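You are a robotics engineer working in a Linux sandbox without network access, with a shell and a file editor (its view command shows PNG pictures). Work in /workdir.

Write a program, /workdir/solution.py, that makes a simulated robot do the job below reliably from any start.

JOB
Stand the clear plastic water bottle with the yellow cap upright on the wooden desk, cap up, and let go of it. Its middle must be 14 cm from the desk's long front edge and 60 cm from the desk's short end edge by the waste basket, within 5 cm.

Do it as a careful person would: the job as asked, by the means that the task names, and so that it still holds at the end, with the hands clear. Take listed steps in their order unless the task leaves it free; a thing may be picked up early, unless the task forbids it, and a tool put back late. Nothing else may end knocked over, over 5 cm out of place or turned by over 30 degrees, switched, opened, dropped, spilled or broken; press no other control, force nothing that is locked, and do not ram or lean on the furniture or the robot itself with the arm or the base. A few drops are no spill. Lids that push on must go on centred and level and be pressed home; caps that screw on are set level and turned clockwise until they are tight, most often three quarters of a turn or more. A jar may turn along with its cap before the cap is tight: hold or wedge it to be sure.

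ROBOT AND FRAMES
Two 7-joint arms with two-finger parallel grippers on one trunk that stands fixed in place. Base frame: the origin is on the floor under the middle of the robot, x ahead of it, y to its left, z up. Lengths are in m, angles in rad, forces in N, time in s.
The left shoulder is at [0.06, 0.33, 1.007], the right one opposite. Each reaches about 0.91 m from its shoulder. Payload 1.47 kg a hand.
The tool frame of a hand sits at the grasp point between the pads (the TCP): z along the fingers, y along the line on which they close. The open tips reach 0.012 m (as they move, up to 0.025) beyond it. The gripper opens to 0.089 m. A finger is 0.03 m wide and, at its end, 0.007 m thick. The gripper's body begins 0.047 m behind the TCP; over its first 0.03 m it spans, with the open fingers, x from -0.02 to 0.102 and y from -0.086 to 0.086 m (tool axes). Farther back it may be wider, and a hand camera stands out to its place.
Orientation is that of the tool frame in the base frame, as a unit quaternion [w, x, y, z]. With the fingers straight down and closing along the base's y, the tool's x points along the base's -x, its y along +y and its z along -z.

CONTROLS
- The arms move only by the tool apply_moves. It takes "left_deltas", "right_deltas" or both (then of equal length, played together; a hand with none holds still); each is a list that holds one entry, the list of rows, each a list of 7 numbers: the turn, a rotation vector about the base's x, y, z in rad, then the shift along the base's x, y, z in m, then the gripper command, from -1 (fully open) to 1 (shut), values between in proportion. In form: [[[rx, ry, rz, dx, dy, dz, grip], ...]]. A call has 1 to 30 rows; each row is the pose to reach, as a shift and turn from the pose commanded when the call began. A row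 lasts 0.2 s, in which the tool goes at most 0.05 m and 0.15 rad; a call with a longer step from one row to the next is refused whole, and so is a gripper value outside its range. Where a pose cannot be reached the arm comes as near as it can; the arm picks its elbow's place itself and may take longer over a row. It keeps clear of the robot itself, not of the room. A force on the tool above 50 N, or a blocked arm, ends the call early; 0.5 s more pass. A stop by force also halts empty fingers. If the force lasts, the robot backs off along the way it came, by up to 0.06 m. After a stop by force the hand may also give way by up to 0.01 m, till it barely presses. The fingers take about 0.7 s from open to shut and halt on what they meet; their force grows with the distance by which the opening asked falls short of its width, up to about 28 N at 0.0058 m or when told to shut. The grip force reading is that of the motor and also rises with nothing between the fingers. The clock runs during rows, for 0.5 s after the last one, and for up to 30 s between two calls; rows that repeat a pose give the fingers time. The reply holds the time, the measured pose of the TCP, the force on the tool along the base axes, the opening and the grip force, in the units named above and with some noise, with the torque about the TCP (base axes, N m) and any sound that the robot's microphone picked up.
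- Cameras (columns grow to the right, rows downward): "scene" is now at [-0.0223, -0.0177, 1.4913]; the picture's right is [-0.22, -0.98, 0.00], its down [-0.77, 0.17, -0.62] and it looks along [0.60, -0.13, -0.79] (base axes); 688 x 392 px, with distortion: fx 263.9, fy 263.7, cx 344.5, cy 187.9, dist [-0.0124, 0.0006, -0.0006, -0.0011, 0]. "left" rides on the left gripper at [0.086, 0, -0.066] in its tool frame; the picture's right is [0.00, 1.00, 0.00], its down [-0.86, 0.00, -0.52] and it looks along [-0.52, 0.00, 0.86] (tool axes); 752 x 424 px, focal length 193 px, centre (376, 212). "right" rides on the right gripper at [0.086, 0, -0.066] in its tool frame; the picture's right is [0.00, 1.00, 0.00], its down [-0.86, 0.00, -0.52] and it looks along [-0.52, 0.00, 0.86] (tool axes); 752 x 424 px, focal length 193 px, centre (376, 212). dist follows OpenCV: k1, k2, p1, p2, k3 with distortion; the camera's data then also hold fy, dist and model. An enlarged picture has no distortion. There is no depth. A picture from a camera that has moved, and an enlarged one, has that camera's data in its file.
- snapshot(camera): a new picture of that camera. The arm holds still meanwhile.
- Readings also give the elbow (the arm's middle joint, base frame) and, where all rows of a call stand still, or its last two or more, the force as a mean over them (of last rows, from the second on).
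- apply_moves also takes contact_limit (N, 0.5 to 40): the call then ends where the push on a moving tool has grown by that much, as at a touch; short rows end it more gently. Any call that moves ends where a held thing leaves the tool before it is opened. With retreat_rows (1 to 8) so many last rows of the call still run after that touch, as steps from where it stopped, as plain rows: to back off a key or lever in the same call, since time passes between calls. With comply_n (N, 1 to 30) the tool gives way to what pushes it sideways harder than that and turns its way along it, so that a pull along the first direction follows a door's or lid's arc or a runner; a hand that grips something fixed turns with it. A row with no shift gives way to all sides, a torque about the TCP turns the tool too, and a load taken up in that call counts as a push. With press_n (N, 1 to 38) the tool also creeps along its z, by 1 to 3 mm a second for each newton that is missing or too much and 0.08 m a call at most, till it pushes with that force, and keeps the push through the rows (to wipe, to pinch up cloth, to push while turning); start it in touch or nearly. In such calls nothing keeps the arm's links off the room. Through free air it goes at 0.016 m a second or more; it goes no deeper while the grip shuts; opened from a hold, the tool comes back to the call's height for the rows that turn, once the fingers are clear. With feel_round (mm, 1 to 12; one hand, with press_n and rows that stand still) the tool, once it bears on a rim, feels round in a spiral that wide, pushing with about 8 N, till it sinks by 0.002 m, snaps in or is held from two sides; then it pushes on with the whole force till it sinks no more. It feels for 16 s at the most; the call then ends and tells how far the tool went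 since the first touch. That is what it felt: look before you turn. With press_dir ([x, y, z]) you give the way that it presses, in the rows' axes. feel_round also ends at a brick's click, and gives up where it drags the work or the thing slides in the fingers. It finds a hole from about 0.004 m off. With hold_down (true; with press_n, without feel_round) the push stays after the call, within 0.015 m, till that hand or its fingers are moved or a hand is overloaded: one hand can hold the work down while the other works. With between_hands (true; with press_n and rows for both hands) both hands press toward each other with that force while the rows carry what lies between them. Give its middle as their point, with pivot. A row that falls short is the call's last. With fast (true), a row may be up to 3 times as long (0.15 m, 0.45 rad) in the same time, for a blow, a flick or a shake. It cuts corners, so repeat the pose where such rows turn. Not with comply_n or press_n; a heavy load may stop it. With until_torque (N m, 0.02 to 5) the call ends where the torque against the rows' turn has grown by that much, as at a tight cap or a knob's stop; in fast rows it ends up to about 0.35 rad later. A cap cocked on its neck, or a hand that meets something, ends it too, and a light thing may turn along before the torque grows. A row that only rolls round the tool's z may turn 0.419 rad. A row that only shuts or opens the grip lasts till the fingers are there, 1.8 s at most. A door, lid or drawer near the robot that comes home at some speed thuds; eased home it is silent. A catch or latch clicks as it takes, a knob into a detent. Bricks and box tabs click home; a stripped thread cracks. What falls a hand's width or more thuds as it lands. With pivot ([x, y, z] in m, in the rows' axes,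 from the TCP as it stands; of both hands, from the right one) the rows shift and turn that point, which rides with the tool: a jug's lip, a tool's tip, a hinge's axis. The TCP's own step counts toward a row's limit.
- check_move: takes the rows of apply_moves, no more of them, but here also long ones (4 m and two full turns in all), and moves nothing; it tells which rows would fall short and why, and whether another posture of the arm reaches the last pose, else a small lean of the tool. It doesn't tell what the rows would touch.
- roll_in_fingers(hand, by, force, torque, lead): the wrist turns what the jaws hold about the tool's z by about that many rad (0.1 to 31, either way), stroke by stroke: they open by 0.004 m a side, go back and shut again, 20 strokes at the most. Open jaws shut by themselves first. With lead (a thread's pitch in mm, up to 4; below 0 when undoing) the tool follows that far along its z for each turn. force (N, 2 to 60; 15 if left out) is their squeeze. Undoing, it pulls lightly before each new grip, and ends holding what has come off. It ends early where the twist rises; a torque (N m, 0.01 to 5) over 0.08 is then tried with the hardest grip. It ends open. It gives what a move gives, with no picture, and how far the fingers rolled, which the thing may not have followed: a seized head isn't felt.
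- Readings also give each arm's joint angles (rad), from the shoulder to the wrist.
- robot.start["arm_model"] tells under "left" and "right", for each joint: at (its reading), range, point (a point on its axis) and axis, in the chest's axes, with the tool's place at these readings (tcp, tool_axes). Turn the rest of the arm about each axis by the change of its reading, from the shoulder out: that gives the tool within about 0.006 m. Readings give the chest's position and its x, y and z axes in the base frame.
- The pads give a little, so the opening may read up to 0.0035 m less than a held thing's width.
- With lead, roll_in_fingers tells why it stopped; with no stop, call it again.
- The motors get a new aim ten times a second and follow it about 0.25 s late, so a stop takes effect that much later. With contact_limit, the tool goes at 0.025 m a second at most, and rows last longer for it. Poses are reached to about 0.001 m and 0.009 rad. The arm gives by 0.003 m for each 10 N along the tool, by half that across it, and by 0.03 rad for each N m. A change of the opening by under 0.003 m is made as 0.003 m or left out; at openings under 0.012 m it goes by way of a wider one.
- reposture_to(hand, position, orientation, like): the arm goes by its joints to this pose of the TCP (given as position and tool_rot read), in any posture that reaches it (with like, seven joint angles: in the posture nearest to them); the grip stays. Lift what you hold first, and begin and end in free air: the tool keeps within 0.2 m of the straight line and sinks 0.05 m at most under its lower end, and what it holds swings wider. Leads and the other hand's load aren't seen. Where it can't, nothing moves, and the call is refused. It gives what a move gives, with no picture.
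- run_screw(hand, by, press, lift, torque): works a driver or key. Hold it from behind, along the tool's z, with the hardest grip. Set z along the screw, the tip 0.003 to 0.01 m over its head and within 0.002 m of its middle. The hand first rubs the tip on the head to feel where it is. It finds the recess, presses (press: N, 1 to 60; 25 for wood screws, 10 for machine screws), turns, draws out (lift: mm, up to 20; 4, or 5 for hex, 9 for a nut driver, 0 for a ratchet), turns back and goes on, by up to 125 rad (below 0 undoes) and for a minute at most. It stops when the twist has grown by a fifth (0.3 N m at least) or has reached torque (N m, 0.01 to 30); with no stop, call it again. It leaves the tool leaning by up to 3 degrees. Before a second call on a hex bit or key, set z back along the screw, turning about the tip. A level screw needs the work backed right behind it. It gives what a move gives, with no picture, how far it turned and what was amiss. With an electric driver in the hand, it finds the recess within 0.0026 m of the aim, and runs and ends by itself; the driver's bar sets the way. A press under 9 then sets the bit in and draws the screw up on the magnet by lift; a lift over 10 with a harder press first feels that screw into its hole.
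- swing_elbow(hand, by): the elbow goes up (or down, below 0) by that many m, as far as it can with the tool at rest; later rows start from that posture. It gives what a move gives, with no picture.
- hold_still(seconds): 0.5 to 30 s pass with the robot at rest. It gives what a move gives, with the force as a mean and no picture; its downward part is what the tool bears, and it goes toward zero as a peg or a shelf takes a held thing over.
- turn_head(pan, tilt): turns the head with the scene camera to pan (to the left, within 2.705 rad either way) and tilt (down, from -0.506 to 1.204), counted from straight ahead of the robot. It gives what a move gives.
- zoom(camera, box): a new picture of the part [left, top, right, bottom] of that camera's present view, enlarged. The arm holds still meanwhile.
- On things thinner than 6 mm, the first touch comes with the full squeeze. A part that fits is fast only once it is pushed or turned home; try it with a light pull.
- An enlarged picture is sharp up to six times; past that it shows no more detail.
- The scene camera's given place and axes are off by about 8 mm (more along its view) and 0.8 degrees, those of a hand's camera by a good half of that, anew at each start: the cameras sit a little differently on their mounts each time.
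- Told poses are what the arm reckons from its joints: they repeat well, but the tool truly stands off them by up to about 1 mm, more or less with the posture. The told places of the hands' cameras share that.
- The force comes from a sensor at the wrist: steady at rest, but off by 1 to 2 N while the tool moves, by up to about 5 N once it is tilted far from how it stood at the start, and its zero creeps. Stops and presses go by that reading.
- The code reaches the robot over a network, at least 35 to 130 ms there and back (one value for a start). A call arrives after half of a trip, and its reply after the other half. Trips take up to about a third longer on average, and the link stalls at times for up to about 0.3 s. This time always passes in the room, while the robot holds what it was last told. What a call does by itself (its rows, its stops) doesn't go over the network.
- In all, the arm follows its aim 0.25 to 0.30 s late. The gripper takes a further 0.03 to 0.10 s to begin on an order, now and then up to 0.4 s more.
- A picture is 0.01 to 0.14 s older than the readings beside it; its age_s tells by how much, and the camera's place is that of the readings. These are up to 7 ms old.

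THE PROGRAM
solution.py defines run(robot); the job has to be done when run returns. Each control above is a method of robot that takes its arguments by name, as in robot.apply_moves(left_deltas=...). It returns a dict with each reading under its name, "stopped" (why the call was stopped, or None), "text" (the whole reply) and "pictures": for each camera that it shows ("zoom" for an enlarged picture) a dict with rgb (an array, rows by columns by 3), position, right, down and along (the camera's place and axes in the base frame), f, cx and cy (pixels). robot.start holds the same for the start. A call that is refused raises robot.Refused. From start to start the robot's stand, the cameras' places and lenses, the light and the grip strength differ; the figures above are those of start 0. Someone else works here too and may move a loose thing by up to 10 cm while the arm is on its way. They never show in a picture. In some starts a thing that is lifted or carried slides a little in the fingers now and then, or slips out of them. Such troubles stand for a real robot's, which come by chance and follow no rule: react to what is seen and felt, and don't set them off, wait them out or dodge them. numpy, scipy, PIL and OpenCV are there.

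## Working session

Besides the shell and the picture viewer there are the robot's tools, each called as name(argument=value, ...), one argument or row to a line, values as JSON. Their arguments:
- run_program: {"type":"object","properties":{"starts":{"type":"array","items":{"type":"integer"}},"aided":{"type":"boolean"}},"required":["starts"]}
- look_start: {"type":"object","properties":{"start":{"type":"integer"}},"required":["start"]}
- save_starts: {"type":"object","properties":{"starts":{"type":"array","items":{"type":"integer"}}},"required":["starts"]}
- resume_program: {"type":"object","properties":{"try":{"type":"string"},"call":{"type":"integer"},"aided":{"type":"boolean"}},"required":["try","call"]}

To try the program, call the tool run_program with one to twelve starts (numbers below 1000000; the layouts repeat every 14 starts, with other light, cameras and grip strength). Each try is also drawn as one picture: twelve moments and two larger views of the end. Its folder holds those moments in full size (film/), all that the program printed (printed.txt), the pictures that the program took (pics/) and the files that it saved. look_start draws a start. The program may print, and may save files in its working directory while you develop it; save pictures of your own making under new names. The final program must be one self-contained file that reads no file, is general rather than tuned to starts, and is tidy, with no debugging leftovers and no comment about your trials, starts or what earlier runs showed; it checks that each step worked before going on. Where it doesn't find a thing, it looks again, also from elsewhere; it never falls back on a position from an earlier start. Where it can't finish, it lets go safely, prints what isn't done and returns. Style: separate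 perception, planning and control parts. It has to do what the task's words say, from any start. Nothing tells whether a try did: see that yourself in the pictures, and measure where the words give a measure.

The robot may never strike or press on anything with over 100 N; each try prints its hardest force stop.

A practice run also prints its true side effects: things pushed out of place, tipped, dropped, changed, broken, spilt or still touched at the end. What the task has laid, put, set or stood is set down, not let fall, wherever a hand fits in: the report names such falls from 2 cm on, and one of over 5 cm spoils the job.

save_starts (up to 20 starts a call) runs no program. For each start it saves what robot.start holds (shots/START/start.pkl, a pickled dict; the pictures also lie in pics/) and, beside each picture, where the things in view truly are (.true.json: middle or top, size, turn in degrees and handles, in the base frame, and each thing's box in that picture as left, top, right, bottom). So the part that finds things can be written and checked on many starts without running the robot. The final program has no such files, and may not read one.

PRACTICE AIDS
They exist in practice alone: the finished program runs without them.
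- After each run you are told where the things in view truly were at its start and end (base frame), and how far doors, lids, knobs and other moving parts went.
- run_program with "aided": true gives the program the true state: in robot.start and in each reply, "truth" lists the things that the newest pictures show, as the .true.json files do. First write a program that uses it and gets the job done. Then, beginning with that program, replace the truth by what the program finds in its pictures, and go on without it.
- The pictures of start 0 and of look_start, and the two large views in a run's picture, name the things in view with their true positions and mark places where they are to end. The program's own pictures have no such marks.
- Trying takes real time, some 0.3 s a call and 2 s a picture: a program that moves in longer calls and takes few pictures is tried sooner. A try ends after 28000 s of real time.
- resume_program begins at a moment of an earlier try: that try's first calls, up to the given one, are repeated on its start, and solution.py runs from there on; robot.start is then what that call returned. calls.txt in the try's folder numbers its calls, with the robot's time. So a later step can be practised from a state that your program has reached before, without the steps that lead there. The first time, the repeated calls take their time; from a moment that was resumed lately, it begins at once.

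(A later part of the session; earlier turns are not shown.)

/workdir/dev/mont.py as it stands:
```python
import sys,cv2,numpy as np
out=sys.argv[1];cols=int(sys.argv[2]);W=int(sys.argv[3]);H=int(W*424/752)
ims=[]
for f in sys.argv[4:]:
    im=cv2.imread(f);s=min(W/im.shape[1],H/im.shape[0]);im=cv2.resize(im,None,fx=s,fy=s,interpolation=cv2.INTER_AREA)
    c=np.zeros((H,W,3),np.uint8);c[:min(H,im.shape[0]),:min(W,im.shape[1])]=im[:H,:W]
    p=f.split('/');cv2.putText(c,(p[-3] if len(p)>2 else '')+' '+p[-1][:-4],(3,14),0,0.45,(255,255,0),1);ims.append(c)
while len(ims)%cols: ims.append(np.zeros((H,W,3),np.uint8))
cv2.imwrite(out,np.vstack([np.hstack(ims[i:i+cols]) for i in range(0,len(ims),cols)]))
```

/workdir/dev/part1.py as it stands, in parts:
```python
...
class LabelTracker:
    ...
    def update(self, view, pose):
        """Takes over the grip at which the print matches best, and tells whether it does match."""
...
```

run_program(
  starts=[0,4,11,12],
  aided=true,
)

```text
start 0: the program ran to its end; ended at 74 s after 48 calls; force stops 0; side effects: none; picture: runs/005_start0/film.png
truly, at the start (base frame, m): water bottle middle [0.631, 0.106, 0.782], turned -180.0 degrees; side desk front top [0.64, -0.13, 0.75], turned -90.0 degrees; lid middle [0.631, 0.209, 0.782], turned -180.0 degrees; screen cleaning pad middle [0.64, -0.027, 0.764], turned 0.0 degrees; touch stylus middle [0.79, -0.251, 0.754], turned -85.0 degrees; percussion shaker middle [0.815, -0.115, 0.805], turned -90.0 degrees; cassette middle [0.805, -0.01, 0.755], turned -96.0 degrees
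truly, at the end (base frame, m): water bottle middle [0.638, -0.166, 0.856], turned 106.0 degrees; side desk front top [0.64, -0.13, 0.75], turned -90.0 degrees; lid middle [0.638, -0.166, 0.96], turned 106.0 degrees; screen cleaning pad middle [0.641, -0.026, 0.764], turned 0.0 degrees; percussion shaker middle [0.815, -0.115, 0.805], turned -90.0 degrees; touch stylus middle [0.79, -0.251, 0.754], turned -85.0 degrees; cassette middle [0.805, -0.01, 0.755], turned -96.0 degrees; yellow patch lead middle [0.88, -0.464, 0.769]; green patch lead middle [0.899, -0.566, 0.771]; red patch lead middle [0.888, -0.387, 0.769]; rechargeable battery middle [0.9, -0.061, 0.761], turned 0.0 degrees; rechargeable battery middle [0.9, -0.032, 0.761], turned 0.0 degrees
truly, parts that move: tape stop key slides from 0 (shut) to 4 (open) mm: -0 at the start, -0 to -0 on the way, -0 at the end; tape play key slides from 0 (shut) to 4 (open) mm: -0 at the start, -0 to -0 on the way, -0 at the end; tape rewind key slides from 0 (shut) to 4 (open) mm: -0 at the start, -0 to -0 on the way, -0 at the end; cassette lid turns from 0 (shut) to 100 (open) degrees: -0 at the start, -0 to -0 on the way, -0 at the end; top grey drawer unit drawer slides from 0 (shut) to 455 (open) mm: 0 at the start, 0 to 0 on the way, 0 at the end; second bay spring contact slides from 0 (shut) to 3 (open) mm: -0 at the start, -0 to -0 on the way, -0 at the end
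Not done: the bottle does not stand in its place, because the bottle is nowhere to be seen on the desk.

start 4: the program ran to its end; ended at 62 s after 40 calls; force stops 0; side effects: none; picture: runs/005_start4/film.png
truly, at the start (base frame, m): water bottle middle [0.681, 0.106, 0.782], turned -180.0 degrees; side desk front top [0.69, -0.13, 0.75], turned -90.0 degrees; lid middle [0.681, 0.209, 0.782], turned -180.0 degrees; screen cleaning pad middle [0.69, -0.027, 0.764], turned 0.0 degrees
truly, at the end (base frame, m): water bottle middle [0.694, -0.152, 0.856], turned 108.0 degrees; side desk front top [0.69, -0.13, 0.75], turned -90.0 degrees; mug middle [0.875, 0.27, 0.797], turned 50.0 degrees; lid middle [0.694, -0.152, 0.96], turned 108.0 degrees; yellow patch lead middle [0.93, -0.464, 0.769]; cassette middle [0.87, 0.12, 0.755], turned -86.0 degrees; green patch lead middle [0.949, -0.566, 0.771]; screen cleaning pad middle [0.69, -0.027, 0.764], turned 0.0 degrees; red patch lead middle [0.938, -0.387, 0.769]; touch stylus middle [0.84, -0.251, 0.754], turned -85.0 degrees
truly, parts that move: tape stop key slides from 0 (shut) to 4 (open) mm: -0 at the start, -0 to -0 on the way, -0 at the end; tape play key slides from 0 (shut) to 4 (open) mm: -0 at the start, -0 to -0 on the way, -0 at the end; tape rewind key slides from 0 (shut) to 4 (open) mm: -0 at the start, -0 to -0 on the way, -0 at the end; cassette lid turns from 0 (shut) to 100 (open) degrees: -0 at the start, -0 to -0 on the way, -0 at the end; top grey drawer unit drawer slides from 0 (shut) to 455 (open) mm: 0 at the start, 0 to 0 on the way, 0 at the end; second bay spring contact slides from 0 (shut) to 3 (open) mm: -0 at the start, -0 to -0 on the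 way, -0 at the end
Not done: the bottle does not stand in its place, because a pose is out of the left arm's reach.

start 11: the program ran to its end; ended at 66 s after 40 calls; force stops 0; side effects: none; picture: runs/005_start11/film.png
truly, at the start (base frame, m): water bottle middle [0.681, 0.156, 0.782], turned -180.0 degrees; side desk front top [0.69, -0.08, 0.75], turned -90.0 degrees; screen cleaning pad middle [0.69, 0.023, 0.764], turned 0.0 degrees
truly, at the end (base frame, m): water bottle middle [0.691, -0.102, 0.856], turned 110.0 degrees; side desk front top [0.69, -0.08, 0.75], turned -90.0 degrees; mug middle [0.875, 0.32, 0.797], turned 50.0 degrees; lid middle [0.691, -0.102, 0.96], turned 110.0 degrees; yellow patch lead middle [0.93, -0.414, 0.769]; cassette middle [0.87, 0.17, 0.755], turned -86.0 degrees; green patch lead middle [0.949, -0.516, 0.771]; screen cleaning pad middle [0.69, 0.023, 0.764], turned 0.0 degrees; red patch lead middle [0.938, -0.337, 0.769]; touch stylus middle [0.84, -0.201, 0.754], turned -85.0 degrees
truly, parts that move: tape stop key slides from 0 (shut) to 4 (open) mm: -0 at the start, -0 to -0 on the way, -0 at the end; tape play key slides from 0 (shut) to 4 (open) mm: -0 at the start, -0 to -0 on the way, -0 at the end; tape rewind key slides from 0 (shut) to 4 (open) mm: -0 at the start, -0 to -0 on the way, -0 at the end; cassette lid turns from 0 (shut) to 100 (open) degrees: -0 at the start, -0 to -0 on the way, -0 at the end; top grey drawer unit drawer slides from 0 (shut) to 455 (open) mm: 0 at the start, 0 to 0 on the way, 0 at the end; first bay spring contact slides from 0 (shut) to 3 (open) mm: -0 at the start, -0 to -0 on the way, -0 at the end
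Not done: the bottle does not stand in its place, because a pose is out of the left arm's reach.

start 12: the program ran to its end; ended at 137 s after 91 calls; force stops 0; side effects: none; picture: runs/005_start12/film.png
truly, at the start (base frame, m): water bottle middle [0.681, 0.106, 0.782], turned -180.0 degrees; side desk front top [0.69, -0.13, 0.75], turned -90.0 degrees; screen cleaning pad middle [0.69, -0.027, 0.764], turned 0.0 degrees
truly, at the end (base frame, m): water bottle middle [0.67, -0.115, 0.856], turned 108.0 degrees; side desk front top [0.69, -0.13, 0.75], turned -90.0 degrees; mug middle [0.875, 0.27, 0.797], turned 50.0 degrees; lid middle [0.67, -0.115, 0.96], turned 108.0 degrees; yellow patch lead middle [0.93, -0.464, 0.769]; cassette middle [0.87, 0.12, 0.755], turned -86.0 degrees; green patch lead middle [0.949, -0.566, 0.771]; red patch lead middle [0.938, -0.387, 0.769]; screen cleaning pad middle [0.69, -0.029, 0.764], turned 0.0 degrees; touch stylus middle [0.84, -0.251, 0.754], turned -85.0 degrees
truly, parts that move: tape stop key slides from 0 (shut) to 4 (open) mm: -0 at the start, -0 to -0 on the way, -0 at the end; tape play key slides from 0 (shut) to 4 (open) mm: -0 at the start, -0 to -0 on the way, -0 at the end; tape rewind key slides from 0 (shut) to 4 (open) mm: -0 at the start, -0 to -0 on the way, -0 at the end; cassette lid turns from 0 (shut) to 100 (open) degrees: -0 at the start, -0 to -0 on the way, -0 at the end; top grey drawer unit drawer slides from 0 (shut) to 455 (open) mm: 0 at the start, 0 to 0 on the way, 0 at the end; second bay spring contact slides from 0 (shut) to 3 (open) mm: -0 at the start, -0 to -0 on the way, -0 at the end; first bay spring contact slides from 0 (shut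) to 3 (open) mm: -0 at the start, -0 to -0 on the way, -0 at the end
Looking for the bottle anew: stopped in row 7 (left hand): the held thing left the tool; the commanded pose is now the measured one
Looking for the bottle anew: stopped in row 10 (left hand): the force on the tool changed by as much as was asked; the commanded pose now lies on the row's line, as far along as the tool got
Looking for the bottle anew: stopped in row 10 (left hand): the force on the tool changed by as much as was asked; the commanded pose now lies on the row's line, as far along as the tool got
Not done: the bottle does not stand in its place, because a pose is out of the left arm's reach.
```

```bash
cd /workdir/dev; cat > lg.py <<'E'
import pickle,sys,numpy as np
np.set_printoptions(precision=3,suppress=True,linewidth=200)
v=sys.argv[1]=='v'
for d in sys.argv[2:]:
    L=pickle.load(open('/workdir/runs/'+d+'/log.pkl','rb'));print('==',d);n=-1;t=0
    for e in L:
        rep=e['rep'];t=rep.get('time_s') or t
        if e['name']=='note': print('  %5.1f'%t,e['text'][:170]);continue
        n+=1
        if e['name']=='check_move' and v: print(n,'check',rep['text'][:140])
        if v and e['name'] in('apply_moves','reposture_to'):
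            a=e['args'];h=a.get('hand') or ('left' if 'left_deltas' in a else 'right')
            T={x['name']:x for x in rep.get('truth') or []};b=T.get('water bottle')
            print(n,'%5.1f'%t,e['tag'],h[0],len(a[h+'_deltas'][0]) if h+'_deltas' in a else 'R',np.array(rep[h+'_position']),'q',np.round(rep[h+'_joint angles'],1),'w',rep[h+'_width'],b and (b['centre'],b['tilt']),(rep['stopped'] or '')[11:70])
E
python lg.py v 005_start0; python lg.py n 005_start4 005_start11 005_start12
```

```text
== 005_start0
    0.0 find_desk corner err [0.952 0.646 0.   ] -0.5
1   5.5 survey_desk r R [ 0.562 -0.5    1.05 ] q [-0.2  0.1  0.   1.7 -0.2  1.3  1.4] w 0.0888 ([0.631, 0.106, 0.782], 90) 
2   7.4 survey_desk l R [0.569 0.3   1.05 ] q [-0.   0.1 -0.1  1.7  0.3  1.4 -1.7] w 0.0888 ([0.631, 0.106, 0.782], 90) 
4   9.8 survey_desk l R [0.571 0.036 1.05 ] q [ 0.5  0.3 -0.1  1.5  0.3  1.3 -1.2] w 0.0888 ([0.631, 0.106, 0.782], 90) 
    9.8 survey_desk corner err [1. 5. 0.] 0.0
    9.8   find 0.78 ([-2, -3, 6], 1)
    9.8   find 0.28 ([392, -646, 15], 9)
    9.8 seek [0.629 0.105 0.788] [0.012 1.    0.   ] err ([-2, -3, 6], 1)
    9.8 set_desk_height corner err [-0.885 -2.627  5.598] 0.5
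8  12.3 reach_for r R [ 0.578 -0.501  1.056] q [-0.2  0.2  0.   1.6 -0.2  1.3  1.4] w 0.0888 ([0.631, 0.106, 0.782], 90) 
9  14.5 reach_for l R [0.631 0.192 1.055] q [ 0.   0.3  0.   1.4  0.5  1.4 -1.6] w 0.0888 ([0.631, 0.106, 0.782], 90) 
10 check every row is in reach
   14.5 reach_for left Grip(lean=np.float64(0.5235987755982988), height=0.096, offset=0.003, camera=1) [0. 0. 1.]
11  16.8 aim l 4 [0.63  0.195 0.965] q [ 0.   0.4  0.   1.6  0.6  1.2 -1.8] w 0.0888 ([0.631, 0.106, 0.782], 90) 
   16.8   find 0.85 ([-2, 0, 0], 0)
13  19.1 aim l 4 [0.63 0.15 0.88] q [ 0.1  0.5  0.1  1.7  0.6  0.9 -1.8] w 0.0888 ([0.631, 0.106, 0.782], 90) 
   19.1   find 0.83 ([-2, 0, -1], 0)
   19.1 aim [0.629 0.107 0.781] [-0.003  1.     0.   ] err ([-2, 0, -1], 0)
15  24.4 take l 10 [0.629 0.095 0.801] q [ 0.1  0.6  0.1  1.7  0.6  0.8 -1.8] w 0.0888 ([0.631, 0.106, 0.782], 90) 
16  26.6 take l 11 [0.629 0.096 0.78 ] q [ 0.1  0.7  0.2  1.7  0.7  0.7 -1.8] w 0.0888 ([0.632, 0.105, 0.781], 90) row 8 (left hand): the force on the tool changed by as much
17  27.4 take l 1 [0.629 0.095 0.783] q [ 0.1  0.7  0.2  1.7  0.7  0.7 -1.8] w 0.0888 ([0.632, 0.105, 0.781], 90) 
19  29.3 take l 3 [0.629 0.095 0.784] q [ 0.1  0.7  0.2  1.7  0.7  0.7 -1.8] w 0.0589 ([0.629, 0.105, 0.781], 90) 
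   29.3 set_desk_height corner err [-2.955  5.355 -1.697] 0.5
   29.3 take err ([1, 1, 0], 1)
21 check left hand would fall short: row 5, 6, 7, 8 (row 5: the arm is stretched; short by 0.02 m and 0.105 rad; another posture of the arm reaches t
22 check every row is in reach
23  35.3 carry l 25 [ 0.635 -0.049  0.906] q [ 0.6  0.6  0.1  1.6 -0.4  0.7 -2.2] w 0.0589 ([0.654, -0.05, 0.906], 58) 
24  39.5 carry l 14 [ 0.64  -0.142  0.885] q [ 0.1  0.9  0.5  1.6 -1.1 -0.3 -2.7] w 0.0589 ([0.647, -0.155, 0.895], 24) 
   39.5 carry [ 0.642 -0.143  0.856] [0. 0. 1.] err ([-3, 9, -41], 24)
   39.5   track 0.59 lean 9.4 s 0.084 off 0.013
   39.5 watch [ 0.651 -0.159  0.903] [ 0.181 -0.301  0.936] err ([2, -5, 6], 3)
26  41.5 lower l 3 [ 0.637 -0.132  0.872] q [ 0.4  1.1  0.1  1.6 -0.7 -1.  -2.9] w 0.0589 ([0.642, -0.141, 0.887], 3) 
27  42.7 lower l 18 [ 0.636 -0.132  0.866] q [ 0.4  1.1  0.   1.5 -0.7 -1.  -2.8] w 0.0589 ([0.641, -0.141, 0.881], 3) row 3 (left hand): the force on the tool changed by as much
   42.7   track 0.55 lean 9.4 s 0.082 off 0.013
   42.7 watch [ 0.643 -0.144  0.892] [0.003 0.    1.   ] err ([2, -3, 9], 3)
   42.7 lower [ 0.643 -0.144  0.892] [0.003 0.    1.   ] err ([2, -3, 9], 3)
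29  44.4  l 1 [ 0.637 -0.132  0.882] q [ 0.5  1.1 -0.1  1.6 -0.7 -1.  -2.8] w 0.0589 ([0.642, -0.141, 0.896], 3) 
   44.4   track 0.55 lean 9.4 s 0.082 off 0.013
   44.4 watch [ 0.644 -0.144  0.907] [ 0.002 -0.001  1.   ] err ([2, -3, 10], 3)
31  46.8 lower l 2 [ 0.635 -0.162  0.871] q [ 0.5  1.1 -0.   1.5 -0.7 -0.9 -2.8] w 0.0589 ([0.64, -0.17, 0.886], 3) 
32  49.2 lower l 18 [ 0.636 -0.162  0.843] q [ 0.6  1.2 -0.1  1.4 -0.6 -1.  -2.7] w 0.0591 ([0.641, -0.17, 0.858], 3) row 9 (left hand): the force on the tool changed by as much
   49.2   track 0.59 lean 8.7 s 0.084 off 0.012
   49.2 watch [ 0.643 -0.173  0.867] [ 0.008 -0.012  1.   ] err ([2, -3, 7], 2)
   49.2 lower [ 0.643 -0.173  0.867] [ 0.008 -0.012  1.   ] err ([2, -3, 7], 2)
34  51.6 let_go l 3 [ 0.636 -0.162  0.843] q [ 0.6  1.2 -0.1  1.4 -0.6 -1.  -2.7] w 0.0888 ([0.638, -0.166, 0.856], 0) 
35  56.2 let_go l 16 [ 0.575 -0.06   1.048] q [ 0.6  0.5 -0.3  2.  -0.9 -1.  -2.6] w 0.0888 ([0.638, -0.166, 0.856], 0) 
   56.2   find 0.42 ([452, -430, -71], 90)
   56.2   find 0.28 ([384, -380, -53], 90)
38  58.8 seek r R [ 0.575 -0.494  1.048] q [-0.2  0.2  0.   1.6 -0.3  1.3  1.4] w 0.0888 ([0.638, -0.166, 0.856], 0) 
39  62.2 seek l R [0.57  0.036 1.048] q [ 0.5  0.3 -0.1  1.5  0.3  1.3 -1.2] w 0.0888 ([0.638, -0.166, 0.856], 0) 
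   62.2   find 0.24 ([353, 89, -65], 90)
41  65.4 seek l R [0.569 0.305 1.048] q [-0.   0.1 -0.   1.7  0.3  1.4 -1.7] w 0.0888 ([0.638, -0.166, 0.856], 0) 
   65.4   find 0.28 ([386, -381, -53], 90)
   65.4   find 0.20 ([157, 419, -64], 90)
44  68.8 seek r R [ 0.574 -0.244  1.048] q [ 0.3  0.2 -0.   1.6 -0.2  1.4  1.9] w 0.0888 ([0.638, -0.166, 0.856], 0) 
   68.8   find 0.32 ([-2, 3, 2], 0)
46  71.1 seek r R [ 0.575 -0.495  1.049] q [-0.3  0.2  0.1  1.6 -0.3  1.3  1.4] w 0.0888 ([0.638, -0.166, 0.856], 0) 
47  73.9 seek l R [ 0.572 -0.144  1.048] q [ 0.6  0.8  0.2  0.7  0.1  1.5 -0.8] w 0.0888 ([0.638, -0.166, 0.856], 0) 
   73.9   find 0.35 ([0, 2, 0], 0)
   73.9 seek MISHAP the bottle is nowhere to be seen on the desk
== 005_start4
    0.0 find_desk corner err [-17. -23.   0.] 0.0
    9.7 survey_desk corner err [-0.852 -6.191  0.   ] 0.5
    9.7   find 0.83 ([0, -5, -1], 0)
    9.7   find 0.28 ([394, -651, 9], 10)
    9.7 seek [0.68  0.102 0.781] [-0.007  1.     0.   ] err ([0, -5, -1], 0)
    9.7 set_desk_height corner err [-0.852 -6.191 -0.714] 0.5
   12.7 reach_for left Grip(lean=np.float64(0.5235987755982988), height=0.096, offset=0.003, camera=1) [0. 0. 1.]
   14.2   find 0.88 ([-1, -6, 4], 0)
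   16.3   find 0.71 ([-2, -5, 1], 1)
   16.3 aim [0.679 0.102 0.783] [-0.023  1.     0.   ] err ([-2, -5, 1], 1)
   26.6 set_desk_height corner err [-0.852 -6.191  0.803] 0.5
   26.6 take err ([0, -4, 3], 1)
   36.4 carry [ 0.694 -0.155  0.859] [0. 0. 1.] err ([-4, 3, -35], 2)
   36.4   track 0.74 lean 35.0 s 0.103 off 0.006
   36.4 watch [ 0.696 -0.157  0.892] [-0.041  0.072  0.997] err ([-2, 1, -1], 3)
   41.1   track 0.72 lean 35.0 s 0.103 off 0.006
   41.1 watch [ 0.695 -0.155  0.858] [-0.006  0.004  1.   ] err ([-2, 1, -1], 2)
   41.1 lower [ 0.695 -0.155  0.858] [-0.006  0.004  1.   ] err ([-2, 1, -1], 2)
   47.5   find 0.53 ([-9, 2, -2], 0)
   47.5   find 0.28 ([381, -400, -57], 90)
   53.2   find 0.15 ([446, 543, -69], 90)
   56.2   find 0.28 ([383, -399, -58], 90)
   56.2   find 0.17 ([154, 397, -63], 90)
   59.4   find 0.30 ([-2, -4, -1], 0)
   62.4 seek MISHAP a pose is out of the left arm's reach
== 005_start11
    0.0 find_desk corner err [-12.526  10.329   0.   ] -0.5
   13.5 survey_desk corner err [ 0.712 -6.175  0.   ] 0.5
   13.5   find 0.74 ([-2, -8, 1], 0)
   13.5   find 0.29 ([390, -654, 6], 11)
   13.5 seek [0.679 0.15  0.783] [0.002 1.    0.   ] err ([-2, -8, 1], 0)
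   13.5 set_desk_height corner err [ 0.712 -6.175  0.68 ] 0.5
   16.5 reach_for left Grip(lean=np.float64(0.5235987755982988), height=0.096, offset=0.003, camera=1) [0. 0. 1.]
   17.9   find 0.82 ([-1, -3, -10], 0)
   20.2   find 0.77 ([-1, -3, -11], 0)
   20.2 aim [0.68  0.155 0.771] [-0.006  1.     0.   ] err ([-1, -3, -11], 0)
   30.2 set_desk_height corner err [ 0.729 -8.175 -2.397] 0.5
   30.2 take err ([0, -2, -1], 0)
   40.3 carry [ 0.696 -0.107  0.856] [0. 0. 1.] err ([-2, 6, -46], 10)
   40.3   track 0.45 lean 25.0 s 0.090 off 0.011
   40.3 watch [ 0.701 -0.115  0.901] [ 0.053 -0.074  0.996] err ([3, -1, -1], 5)
   44.7   track 0.54 lean 26.2 s 0.094 off 0.009
   44.7 watch [ 0.695 -0.106  0.858] [-0.017  0.018  1.   ] err ([2, -1, -1], 3)
   44.7 lower [ 0.695 -0.106  0.858] [-0.017  0.018  1.   ] err ([2, -1, -1], 3)
   51.1   find 0.43 ([489, -539, -75], 90)
   51.1   find 0.29 ([379, -402, -61], 90)
   57.1   find 0.24 ([0, 5, 0], 1)
   59.4   find 0.29 ([379, -403, -62], 90)
   59.4   find 0.19 ([147, 403, -67], 90)
   63.2   find 0.27 ([-4, -5, 0], 0)
   65.6 seek MISHAP a pose is out of the left arm's reach
== 005_start12
    0.0 find_desk corner err [-13. 139.   0.] 0.0
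   14.1 survey_desk corner err [ 3. -1.  0.] 0.0
   14.1   find 0.78 ([-2, -7, -4], 1)
   14.1   find 0.28 ([388, -642, 5], 9)
   14.1 seek [0.679 0.101 0.778] [0.016 1.    0.   ] err ([-2, -7, -4], 1)
   14.1 set_desk_height corner err [ 3.    -1.    -3.508] 0.0
   16.9 reach_for left Grip(lean=np.float64(0.5235987755982988), height=0.096, offset=0.003, camera=1) [0. 0. 1.]
   18.4   find 0.85 ([-1, -3, -10], 1)
   20.7   find 0.70 ([0, -3, -12], 0)
   20.7 aim [0.681 0.104 0.77 ] [-0.003  1.     0.   ] err ([0, -3, -12], 0)
   30.4 set_desk_height corner err [ 3.    -1.    -0.897] 0.0
   30.4 take err ([-1, -3, 0], 1)
   32.7 carry MISHAP stopped in row 7 (left hand): the held thing left the tool; the commanded pose is now the measured one
   36.7   find 0.70 ([-2, -3, -27], 12)
   36.7   find 0.24 ([437, -630, -4], 19)
   36.7 seek [0.68  0.097 0.761] [0.151 0.989 0.   ] err ([-2, -3, -27], 12)
   40.1 reach_for left Grip(lean=np.float64(0.5235987755982988), height=0.096, offset=0.003, camera=1) [0. 0. 1.]
   41.5   find 0.83 ([-1, -4, -26], 12)
   44.4   find 0.60 ([2, -3, -30], 12)
   44.4 aim [0.684 0.097 0.758] [0.136 0.991 0.   ] err ([2, -3, -30], 12)
   50.0 take MISHAP stopped in row 10 (left hand): the force on the tool changed by as much as was asked; the commanded pose now lies on the row's line, as far along as the tool 
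   53.6   find 0.80 ([-2, -2, -32], 12)
   53.6   find 0.29 ([389, -634, -1], 12)
   53.6 seek [0.681 0.097 0.756] [0.152 0.988 0.   ] err ([-2, -2, -32], 12)
   57.0 reach_for left Grip(lean=np.float64(0.5235987755982988), height=0.096, offset=0.003, camera=1) [0. 0. 1.]
   58.6   find 0.83 ([-1, -3, -24], 12)
   61.4   find 0.60 ([1, -2, -31], 12)
   63.0   find 0.64 ([2, -2, -31], 12)
   63.0 aim [0.684 0.096 0.758] [0.132 0.991 0.   ] err ([2, -2, -31], 12)
   68.5 take MISHAP stopped in row 10 (left hand): the force on the tool changed by as much as was asked; the commanded pose now lies on the row's line, as far along as the tool 
   72.0   find 0.79 ([-2, -2, -34], 12)
   72.0   find 0.29 ([388, -634, -1], 12)
   72.0 seek [0.681 0.096 0.754] [0.149 0.989 0.   ] err ([-2, -2, -34], 12)
   74.8 reach_for left Grip(lean=np.float64(0.5235987755982988), height=0.096, offset=0.003, camera=1) [0. 0. 1.]
   76.2   find 0.83 ([-1, -4, -25], 12)
   78.4   find 0.61 ([2, -3, -31], 12)
   80.1   find 0.65 ([2, -3, -31], 12)
   80.1 aim [0.684 0.096 0.758] [0.136 0.991 0.   ] err ([2, -3, -31], 12)
   89.1 set_desk_height corner err [ 3.    -1.     0.203] 0.0
   89.1 take err ([0, -2, -6], 11)
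   99.2 carry [ 0.693 -0.151  0.858] [0. 0. 1.] err ([-6, 12, -39], 26)
   99.2   track 0.36 lean 39.4 s 0.108 off 0.023
   99.2 watch [ 0.703 -0.169  0.889] [-0.083  0.141  0.986] err ([4, -7, -8], 35)
  104.7   track 0.38 lean 32.5 s 0.084 off 0.020
  104.7 watch [ 0.692 -0.151  0.866] [ 0.062 -0.103  0.993] err ([3, -4, 12], 29)
  109.8   track 0.42 lean 21.2 s 0.088 off 0.031
  109.8 watch [ 0.701 -0.164  0.864] [ 0.104 -0.166  0.981] err ([9, -15, 6], 15)
  116.3   track 0.38 lean 24.4 s 0.088 off 0.032
  116.3 watch [ 0.694 -0.15   0.872] [-0.037  0.047  0.998] err ([10, -14, 12], 18)
  116.3 lower [ 0.694 -0.15   0.872] [-0.037  0.047  0.998] err ([10, -14, 12], 18)
  122.0   find 0.38 ([496, -561, -65], 90)
  122.0   find 0.28 ([399, -428, -62], 90)
  127.5   find 0.26 ([-1, 3, -2], 0)
  130.6   find 0.25 ([446, -424, -63], 90)
  130.6   find 0.20 ([164, 363, -66], 90)
  133.7   find 0.27 ([0, 5, -3], 0)
  136.7 seek MISHAP a pose is out of the left arm's reach
```

View /workdir/runs/005_start12/film.png

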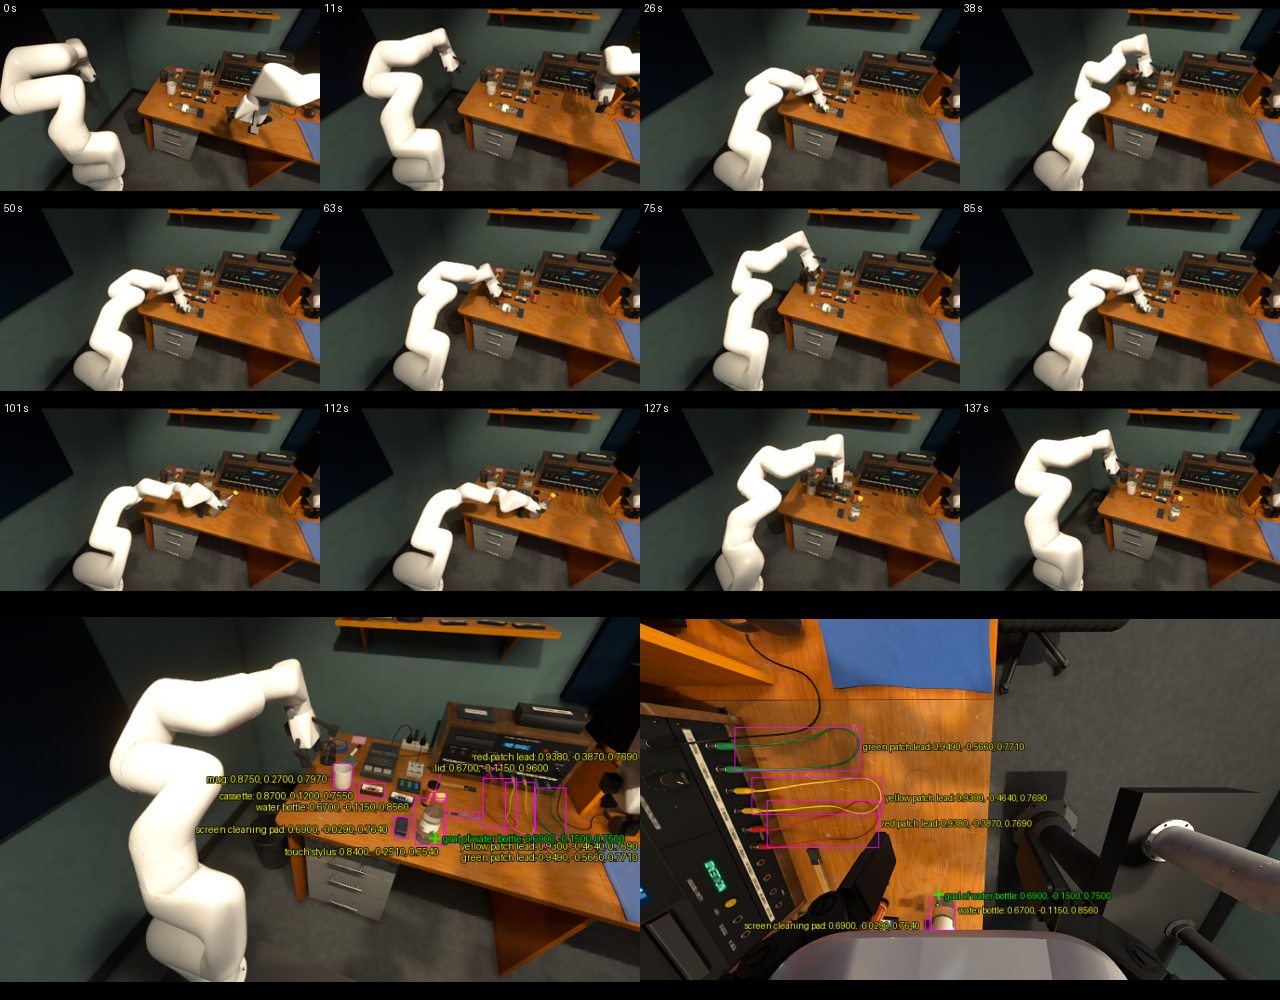

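```bash
cd /workdir/dev; cat > rel.py <<'E'
import pickle,sys,numpy as np
np.set_printoptions(precision=3,suppress=True,linewidth=200)
for d in sys.argv[1:]:
    L=pickle.load(open('/workdir/runs/'+d+'/log.pkl','rb'));print('==',d);K={};last=None
    for e in L:
        rep=e['rep'];T={t['name']:t for t in rep.get('truth') or []};K.update(T)
        if e['name']!='apply_moves' or 'water bottle' not in T: continue
        h='left' if 'left_deltas' in e['args'] else 'right'
        if rep[h+'_width']>.07: last=None;continue
        c=np.array(T['water bottle']['centre']);p,R=e['pose'][h];tilt=T['water bottle']['tilt']
        if 'lid' in T:
            u=np.array(T['lid']['centre'])-c;u=R.T@u/np.linalg.norm(u);k=-np.sign(u[0]);al=np.arctan2(-u[2],abs(u[0]));n=np.array([k*np.sin(al),0,-np.cos(al)]);r=R.T@(c-p)
            s='lean %.0f s %.3f off %.3f'%(np.degrees(al),.1065-r@u,-r@n)
        else: s='rel %s'%(R.T@(c-p))
        print(rep['time_s'],e['tag'],s,'tilt',tilt,'z %.3f'%p[2],'w',rep[h+'_width'],rep[h+'_grip_force'],'F',rep[h+'_force'],'M',rep[h+'_moment'],(rep['stopped'] or '')[30:70])
E
python rel.py 005_start0 005_start4 005_start11 005_start12; ls ../runs/002_start0 ../runs/005_start0/pics ../runs/005_start12/pics | tr '\n' ' '; cat ../runs/002_start0/printed.txt | cut -c1-200 | tail -22
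```

```text
== 005_start0
29.3 take lean 30 s 0.097 off 0.003 tilt 90 z 0.784 w 0.0589 27.9 F [2.3, 1.2, 1.1] M [-0.24, 0.0, 0.1] 
35.3 carry lean 6 s 0.090 off 0.010 tilt 58 z 0.906 w 0.0589 27.8 F [0.0, 0.2, -5.1] M [0.0, -0.09, 0.01] 
39.5 carry lean 6 s 0.091 off 0.010 tilt 24 z 0.885 w 0.0589 28.1 F [0.3, 0.3, -5.2] M [-0.11, -0.02, 0.06] 
41.5 lower lean 7 s 0.091 off 0.010 tilt 3 z 0.872 w 0.0589 28.0 F [0.0, -0.4, -4.8] M [-0.03, -0.01, 0.14] 
42.7 lower lean 6 s 0.091 off 0.009 tilt 3 z 0.866 w 0.0589 28.1 F [0.3, 0.0, -5.1] M [-0.08, -0.02, 0.1] the force on the tool changed by as much
44.4  lean 6 s 0.092 off 0.009 tilt 3 z 0.882 w 0.0589 28.1 F [0.5, 0.1, -5.1] M [-0.06, -0.01, 0.06] 
46.8 lower lean 6 s 0.091 off 0.009 tilt 3 z 0.871 w 0.0589 27.2 F [0.2, 0.4, -5.3] M [-0.1, -0.03, 0.07] 
49.2 lower lean 6 s 0.091 off 0.009 tilt 3 z 0.843 w 0.0591 28.2 F [0.6, -0.5, -2.2] M [-0.22, -0.15, 0.1] the force on the tool changed by as much
== 005_start4
26.6 take lean 30 s 0.092 off 0.006 tilt 90 z 0.787 w 0.0588 28.2 F [2.1, 1.3, 2.7] M [0.13, 0.0, -0.05] 
32.2 carry lean 31 s 0.096 off 0.010 tilt 34 z 0.908 w 0.0588 27.9 F [-0.2, -0.4, -4.1] M [0.02, -0.01, 0.01] 
36.4 carry lean 32 s 0.101 off 0.008 tilt 2 z 0.887 w 0.0588 27.7 F [0.2, 0.4, -3.2] M [0.12, 0.11, -0.04] 
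37.9 lower lean 32 s 0.102 off 0.007 tilt 3 z 0.893 w 0.0588 27.8 F [0.4, 0.0, -3.8] M [0.11, 0.09, -0.05] 
41.1 lower lean 33 s 0.102 off 0.008 tilt 2 z 0.853 w 0.0588 27.7 F [0.4, -0.1, -1.5] M [0.03, 0.02, -0.01]  the force on the tool changed by as muc
== 005_start11
30.2 take lean 30 s 0.094 off 0.001 tilt 90 z 0.783 w 0.0593 25.7 F [2.2, 4.3, 2.4] M [-0.33, 0.05, -0.12] 
36.2 carry lean 21 s 0.091 off 0.006 tilt 45 z 0.905 w 0.0588 25.8 F [0.4, 0.1, -4.5] M [0.0, 0.01, -0.01] 
40.3 carry lean 20 s 0.089 off 0.007 tilt 10 z 0.884 w 0.0588 25.8 F [0.6, 4.4, -4.6] M [-0.33, 0.04, -0.39] 
41.8 lower lean 20 s 0.089 off 0.007 tilt 4 z 0.880 w 0.0588 26.1 F [1.2, 5.1, -3.5] M [-0.25, 0.11, -0.51] 
44.7 lower lean 23 s 0.092 off 0.007 tilt 2 z 0.843 w 0.0588 25.7 F [1.7, 4.4, -3.0] M [-0.33, 0.05, -0.52]  the force on the tool changed by as muc
== 005_start12
30.4 take lean 30 s 0.093 off 0.003 tilt 90 z 0.784 w 0.0588 27.6 F [0.2, 1.2, 0.6] M [-0.15, 0.01, -0.11] 
32.7 carry lean 7 s 0.058 off 0.066 tilt 102 z 0.861 w 0.0452 0.0 F [-0.3, 0.1, -0.2] M [-0.03, -0.05, 0.01] the held thing left the tool; the comman
89.1 take lean 19 s 0.095 off -0.005 tilt 102 z 0.785 w 0.0588 27.7 F [0.3, -0.2, 0.1] M [0.01, 0.02, -0.01] 
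95.2 carry lean 4 s 0.089 off 0.012 tilt 59 z 0.910 w 0.0588 27.6 F [-0.4, 0.2, -4.0] M [-0.03, -0.06, 0.0] 
99.2 carry lean 4 s 0.089 off 0.012 tilt 26 z 0.885 w 0.0588 27.9 F [0.4, 0.5, -4.2] M [0.0, 0.03, -0.08] 
100.9 lower lean 4 s 0.089 off 0.012 tilt 36 z 0.899 w 0.0588 28.0 F [-0.2, 0.1, -4.1] M [0.02, 0.0, -0.01] 
104.7 lower lean 4 s 0.089 off 0.013 tilt 36 z 0.845 w 0.0588 27.7 F [0.0, -0.6, -2.9] M [-0.06, -0.03, -0.01]  the force on the tool changed by as muc
106.3 lower lean 6 s 0.093 off 0.014 tilt 34 z 0.869 w 0.0588 28.3 F [-0.1, 0.2, -4.0] M [0.0, -0.01, -0.01] 
107.4 lower lean 6 s 0.093 off 0.014 tilt 27 z 0.874 w 0.0588 28.1 F [0.2, 0.5, -4.2] M [-0.01, 0.01, -0.05] 
109.8 lower lean 6 s 0.093 off 0.014 tilt 27 z 0.850 w 0.0588 27.9 F [0.2, 1.0, -2.1] M [0.03, 0.02, -0.08] the force on the tool changed by as much
112.0 lower lean 6 s 0.094 off 0.015 tilt 27 z 0.874 w 0.0588 27.9 F [0.0, 0.3, -4.1] M [0.01, 0.0, -0.03] 
113.7 lower lean 6 s 0.094 off 0.014 tilt 15 z 0.879 w 0.0588 27.7 F [0.2, 0.6, -3.9] M [0.05, 0.03, -0.06] 
116.3 lower lean 6 s 0.094 off 0.013 tilt 15 z 0.850 w 0.0588 28.2 F [0.0, 0.9, -3.1] M [0.09, 0.04, -0.06]  the force on the tool changed by as muc
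../runs/002_start0: calls.txt film film.png pics printed.txt solution.py  ../runs/005_start0/pics: 000_left.json 000_left.png 000_right.json 000_right.png 000_scene.json 000_scene.png 004_left.json 004_left.png 006_left.json 006_left.png 007_left.json 007_left.png 008_right.json 008_right.png 015_left.json 015_left.png 017_left.json 017_left.png 022_left.json 022_left.png 024_left.json 024_left.png 031_left.json 031_left.png 035_left.json 035_left.png 037_left.json 037_left.png 041_left.json 041_left.png 045_left.json 045_left.png 046_right.json 046_right.png 050_left.json 050_left.png 052_right.json 052_right.png 053_left.json 053_left.png 056_right.json 056_right.png 060_left.json 060_left.png  ../runs/005_start12/pics: 000_left.json 000_left.png 000_right.json 000_right.png 000_scene.json 000_scene.png 005_left.json 005_left.png 008_left.json 008_left.png 009_left.json 009_left.png 010_right.json 010_right.png 015_left.json 015_left.png 017_left.json 017_left.png 022_left.json 022_left.png 024_left.json 024_left.png 031_left.json 031_left.png 032_right.json 032_right.png 037_left.json 037_left.png 040_left.json 040_left.png 044_left.json 044_left.png 045_right.json 045_right.png 050_left.json 050_left.png 052_left.json 052_left.png 055_left.json 055_left.png 059_left.json 059_left.png 060_right.json 060_right.png 065_left.json 065_left.png 067_left.json 067_left.png 070_left.json 070_left.png 075_left.json 075_left.png 077_left.json 077_left.png 083_left.json 083_left.png 087_left.json 087_left.png 092_left.json 092_left.png 097_left.json 097_left.png 101_left.json 101_left.png 102_right.json 102_right.png 105_left.json 105_left.png 107_right.json 107_right.png 108_left.json 108_left.png 110_right.json 110_right.png left_elbow: [0.298, 0.2072, 1.137]
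right_position: [0.4006, -0.4196, 1.0001]
right_tool_rot: [0.0, 0.0, 1.0, 0.0]
right_force: [-0.2, 0.1, -0.2]
right_moment: [0.0, -0.02, 0.0]
right_width: 0.0888
right_grip_force: 0.0
right_joint angles: [0.918, -0.78, -0.902, 2.313, -0.593, 1.41, -2.848]
right_elbow: [-0.0181, -0.5001, 1.238]
left joints allow a turn about the tool's z of: [2.094, -6.283]
chest position: [-0.0002, -0.0001, 1.0069]
chest axes: [[1.0, 0.0, -0.0001], [0.0, 1.0, 0.0], [0.0001, 0.0, 1.0]]
head pan, tilt: [-0.218, 0.906]
stopped in row 18 (left hand): the force on the tool changed by as much as was asked; the commanded pose now lies on the row's line, as far along as the tool got
still left 32.2 None [0.6393, -0.1503, 0.8585] F [0.6, 0.1, -4.1] M [-0.05, 0.0, 0.05] w 0.0589 27.7 q [0.471, 0.937, 0.049, 1.602, -0.742, -0.604, -2.742] []
    left [0.642, -0.154, 0.857] 109.0 0 [0.642, -0.154, 0.96]
    scene [0.642, -0.154, 0.857] 109.0 0 [0.642, -0.154, 0.96]
grip left 34.0 None [0.6403, -0.1499, 0.8581] F [0.6, 0.1, -0.5] M [-0.04, 0.02, 0.03] w 0.0888 0.0 q [0.473, 0.942, 0.047, 1.599, -0.74, -0.609, -2.745] []
move left 35.7 None [0.5881, -0.0756, 0.901] F [0.2, 0.1, -0.8] M [-0.07, -0.03, 0.09] w 0.0888 0.1 q [0.504, 0.646, -0.098, 2.012, -0.763, -0.773, -2.726] []
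    left [0.641, -0.153, 0.856] 109.0 0 [0.641, -0.153, 0.96]
    scene [0.641, -0.153, 0.856] 109.0 0 [0.641, -0.153, 0.96]
    right [0.641, -0.153, 0.856] 109.0 0 [0.641, -0.153, 0.96]
```

```bash
cd /workdir/dev; R=../runs; python mont.py ../pics/v.png 3 500 $R/005_start0/pics/024_left.png $R/005_start0/pics/031_left.png $R/005_start0/pics/045_left.png $R/005_start12/pics/077_left.png $R/005_start12/pics/083_left.png $R/005_start12/pics/101_left.png $R/005_start12/pics/037_left.png $R/005_start0/pics/056_right.png $R/005_start0/pics/046_right.png && echo ok
```

```text
ok
```

run_program(
  starts=[1,2,3],
  aided=true,
)

```text
start 1: the program ran to its end; ended at 64 s after 40 calls; force stops 0; side effects: none; picture: runs/006_start1/film.png
truly, at the start (base frame, m): water bottle middle [0.681, 0.106, 0.782], turned -180.0 degrees; side desk front top [0.69, -0.13, 0.75], turned -90.0 degrees; lid middle [0.681, 0.209, 0.782], turned -180.0 degrees; screen cleaning pad middle [0.69, -0.027, 0.764], turned 0.0 degrees
truly, at the end (base frame, m): water bottle middle [0.693, -0.142, 0.856], turned 108.0 degrees; side desk front top [0.69, -0.13, 0.75], turned -90.0 degrees; mug middle [0.875, 0.27, 0.797], turned 50.0 degrees; lid middle [0.693, -0.142, 0.96], turned 108.0 degrees; yellow patch lead middle [0.93, -0.464, 0.769]; cassette middle [0.87, 0.12, 0.755], turned -86.0 degrees; green patch lead middle [0.949, -0.566, 0.771]; red patch lead middle [0.938, -0.387, 0.769]; touch stylus middle [0.84, -0.251, 0.754], turned -85.0 degrees; screen cleaning pad middle [0.69, -0.027, 0.764], turned 0.0 degrees
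truly, parts that move: tape stop key slides from 0 (shut) to 4 (open) mm: -0 at the start, -0 to -0 on the way, -0 at the end; tape play key slides from 0 (shut) to 4 (open) mm: -0 at the start, -0 to -0 on the way, -0 at the end; tape rewind key slides from 0 (shut) to 4 (open) mm: -0 at the start, -0 to -0 on the way, -0 at the end; cassette lid turns from 0 (shut) to 100 (open) degrees: -0 at the start, -0 to -0 on the way, -0 at the end; top grey drawer unit drawer slides from 0 (shut) to 455 (open) mm: 0 at the start, 0 to 0 on the way, 0 at the end; first bay spring contact slides from 0 (shut) to 3 (open) mm: -0 at the start, -0 to -0 on the way, -0 at the end
Not done: the bottle does not stand in its place, because a pose is out of the left arm's reach.

start 2: the program ran to its end; ended at 68 s after 42 calls; force stops 0; side effects: none; picture: runs/006_start2/film.png
truly, at the start (base frame, m): water bottle middle [0.681, 0.156, 0.782], turned -180.0 degrees; side desk front top [0.69, -0.08, 0.75], turned -90.0 degrees; lid middle [0.681, 0.259, 0.782], turned -180.0 degrees; screen cleaning pad middle [0.69, 0.023, 0.764], turned 0.0 degrees
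truly, at the end (base frame, m): water bottle middle [0.692, -0.1, 0.856], turned 111.0 degrees; side desk front top [0.69, -0.08, 0.75], turned -90.0 degrees; mug middle [0.875, 0.32, 0.797], turned 50.0 degrees; lid middle [0.692, -0.1, 0.96], turned 111.0 degrees; yellow patch lead middle [0.93, -0.414, 0.769]; cassette middle [0.87, 0.17, 0.755], turned -86.0 degrees; green patch lead middle [0.949, -0.516, 0.771]; red patch lead middle [0.938, -0.337, 0.769]; screen cleaning pad middle [0.69, 0.023, 0.764], turned 0.0 degrees; touch stylus middle [0.84, -0.201, 0.754], turned -85.0 degrees
truly, parts that move: tape stop key slides from 0 (shut) to 4 (open) mm: -0 at the start, -0 to -0 on the way, -0 at the end; tape play key slides from 0 (shut) to 4 (open) mm: -0 at the start, -0 to -0 on the way, -0 at the end; tape rewind key slides from 0 (shut) to 4 (open) mm: -0 at the start, -0 to -0 on the way, -0 at the end; cassette lid turns from 0 (shut) to 100 (open) degrees: -0 at the start, -0 to -0 on the way, -0 at the end; top grey drawer unit drawer slides from 0 (shut) to 455 (open) mm: 0 at the start, 0 to 0 on the way, 0 at the end; first bay spring contact slides from 0 (shut) to 3 (open) mm: -0 at the start, -0 to -0 on the way, -0 at the end
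Not done: the bottle does not stand in its place, because a pose is out of the left arm's reach.

start 3: the program ran to its end; ended at 72 s after 44 calls; force stops 0; side effects: none; picture: runs/006_start3/film.png
truly, at the start (base frame, m): water bottle middle [0.631, 0.106, 0.782], turned -180.0 degrees; side desk front top [0.64, -0.13, 0.75], turned -90.0 degrees; lid middle [0.631, 0.209, 0.782], turned -180.0 degrees; screen cleaning pad middle [0.64, -0.027, 0.764], turned 0.0 degrees; mug middle [0.825, 0.27, 0.797], turned 50.0 degrees; cassette middle [0.82, 0.12, 0.755], turned -86.0 degrees; cassette middle [0.805, -0.01, 0.755], turned -96.0 degrees
truly, at the end (base frame, m): water bottle middle [0.642, -0.141, 0.856], turned 106.0 degrees; side desk front top [0.64, -0.13, 0.75], turned -90.0 degrees; lid middle [0.642, -0.141, 0.96], turned 106.0 degrees; screen cleaning pad middle [0.64, -0.027, 0.764], turned 0.0 degrees; percussion shaker middle [0.815, -0.115, 0.805], turned -90.0 degrees; touch stylus middle [0.79, -0.251, 0.754], turned -85.0 degrees; cassette middle [0.805, -0.01, 0.755], turned -96.0 degrees; yellow patch lead middle [0.88, -0.464, 0.769]; red patch lead middle [0.888, -0.387, 0.769]; green patch lead middle [0.899, -0.566, 0.771]; rechargeable battery middle [0.9, -0.061, 0.761], turned 0.0 degrees; rechargeable battery middle [0.9, -0.032, 0.761], turned 0.0 degrees
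truly, parts that move: tape stop key slides from 0 (shut) to 4 (open) mm: -0 at the start, -0 to -0 on the way, -0 at the end; tape play key slides from 0 (shut) to 4 (open) mm: -0 at the start, -0 to -0 on the way, -0 at the end; tape rewind key slides from 0 (shut) to 4 (open) mm: -0 at the start, -0 to -0 on the way, -0 at the end; cassette lid turns from 0 (shut) to 100 (open) degrees: -0 at the start, -0 to -0 on the way, -0 at the end; top grey drawer unit drawer slides from 0 (shut) to 455 (open) mm: 0 at the start, 0 to 0 on the way, 0 at the end; second bay spring contact slides from 0 (shut) to 3 (open) mm: -0 at the start, -0 to -0 on the way, -0 at the end
Not done: the bottle does not stand in its place, because the bottle is nowhere to be seen on the desk.
```

```bash
cd /workdir/dev; python rel.py 006_start1 006_start2 006_start3 | cut -c1-150
```

```text
== 006_start1
27.4 take lean 30 s 0.097 off 0.003 tilt 90 z 0.784 w 0.0588 27.9 F [2.8, 0.7, 2.6] M [0.2, 0.05, -0.08] 
33.1 carry lean 30 s 0.096 off 0.003 tilt 35 z 0.904 w 0.0588 28.4 F [0.3, 0.1, -4.2] M [-0.01, 0.01, 0.0] 
37.3 carry lean 30 s 0.096 off 0.003 tilt 0 z 0.883 w 0.0588 27.2 F [1.4, -0.2, -3.3] M [0.14, 0.18, -0.12] 
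39.8 lower lean 30 s 0.097 off 0.004 tilt 1 z 0.883 w 0.0588 27.9 F [1.0, -0.4, -3.1] M [0.16, 0.16, -0.08] 
42.8 lower lean 30 s 0.096 off 0.004 tilt 0 z 0.847 w 0.0588 28.3 F [1.2, -0.3, -1.4] M [0.16, 0.16, -0.07]  the force on the tool changed by as muc
== 006_start2
30.5 take rel [-0.012  0.    -0.002] tilt 90 z 0.786 w 0.0592 24.8 F [2.9, 0.7, 2.1] M [-0.01, -0.04, -0.02] 
36.4 carry rel [-0.012  0.    -0.002] tilt 35 z 0.904 w 0.0592 24.5 F [0.0, -0.2, -4.5] M [0.01, -0.06, 0.01] 
40.6 carry rel [-0.011  0.    -0.002] tilt 0 z 0.885 w 0.0592 24.3 F [1.3, 0.1, -5.2] M [-0.1, 0.02, -0.14] 
42.2 lower rel [-0.011  0.001 -0.001] tilt 2 z 0.884 w 0.0592 25.2 F [1.1, 0.2, -5.2] M [-0.1, 0.01, -0.13] 
45.2 lower rel [-0.011 -0.    -0.002] tilt 1 z 0.847 w 0.0592 24.3 F [0.5, 0.5, -3.7] M [-0.13, 0.02, -0.14]  the force on the tool changed by as muc
== 006_start3
32.1 take lean 30 s 0.099 off 0.003 tilt 90 z 0.784 w 0.0588 27.7 F [-0.1, 2.3, 2.3] M [-0.21, -0.34, 0.16] 
38.2 carry lean 30 s 0.099 off 0.001 tilt 38 z 0.904 w 0.0588 27.7 F [0.8, 0.2, -4.6] M [-0.03, 0.04, -0.01] 
42.0 carry lean 30 s 0.099 off 0.003 tilt 0 z 0.884 w 0.0588 27.8 F [-2.7, 2.7, -2.4] M [0.01, -0.08, 0.14] 
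43.5 lower lean 30 s 0.099 off 0.003 tilt 1 z 0.885 w 0.0588 28.1 F [-2.9, 2.2, -2.0] M [0.1, -0.06, 0.17] 
46.5 lower lean 30 s 0.099 off 0.003 tilt 0 z 0.849 w 0.0588 27.8 F [-3.3, 2.0, -0.4] M [0.08, 0.0, 0.19]  the force on the tool changed by as muc
```

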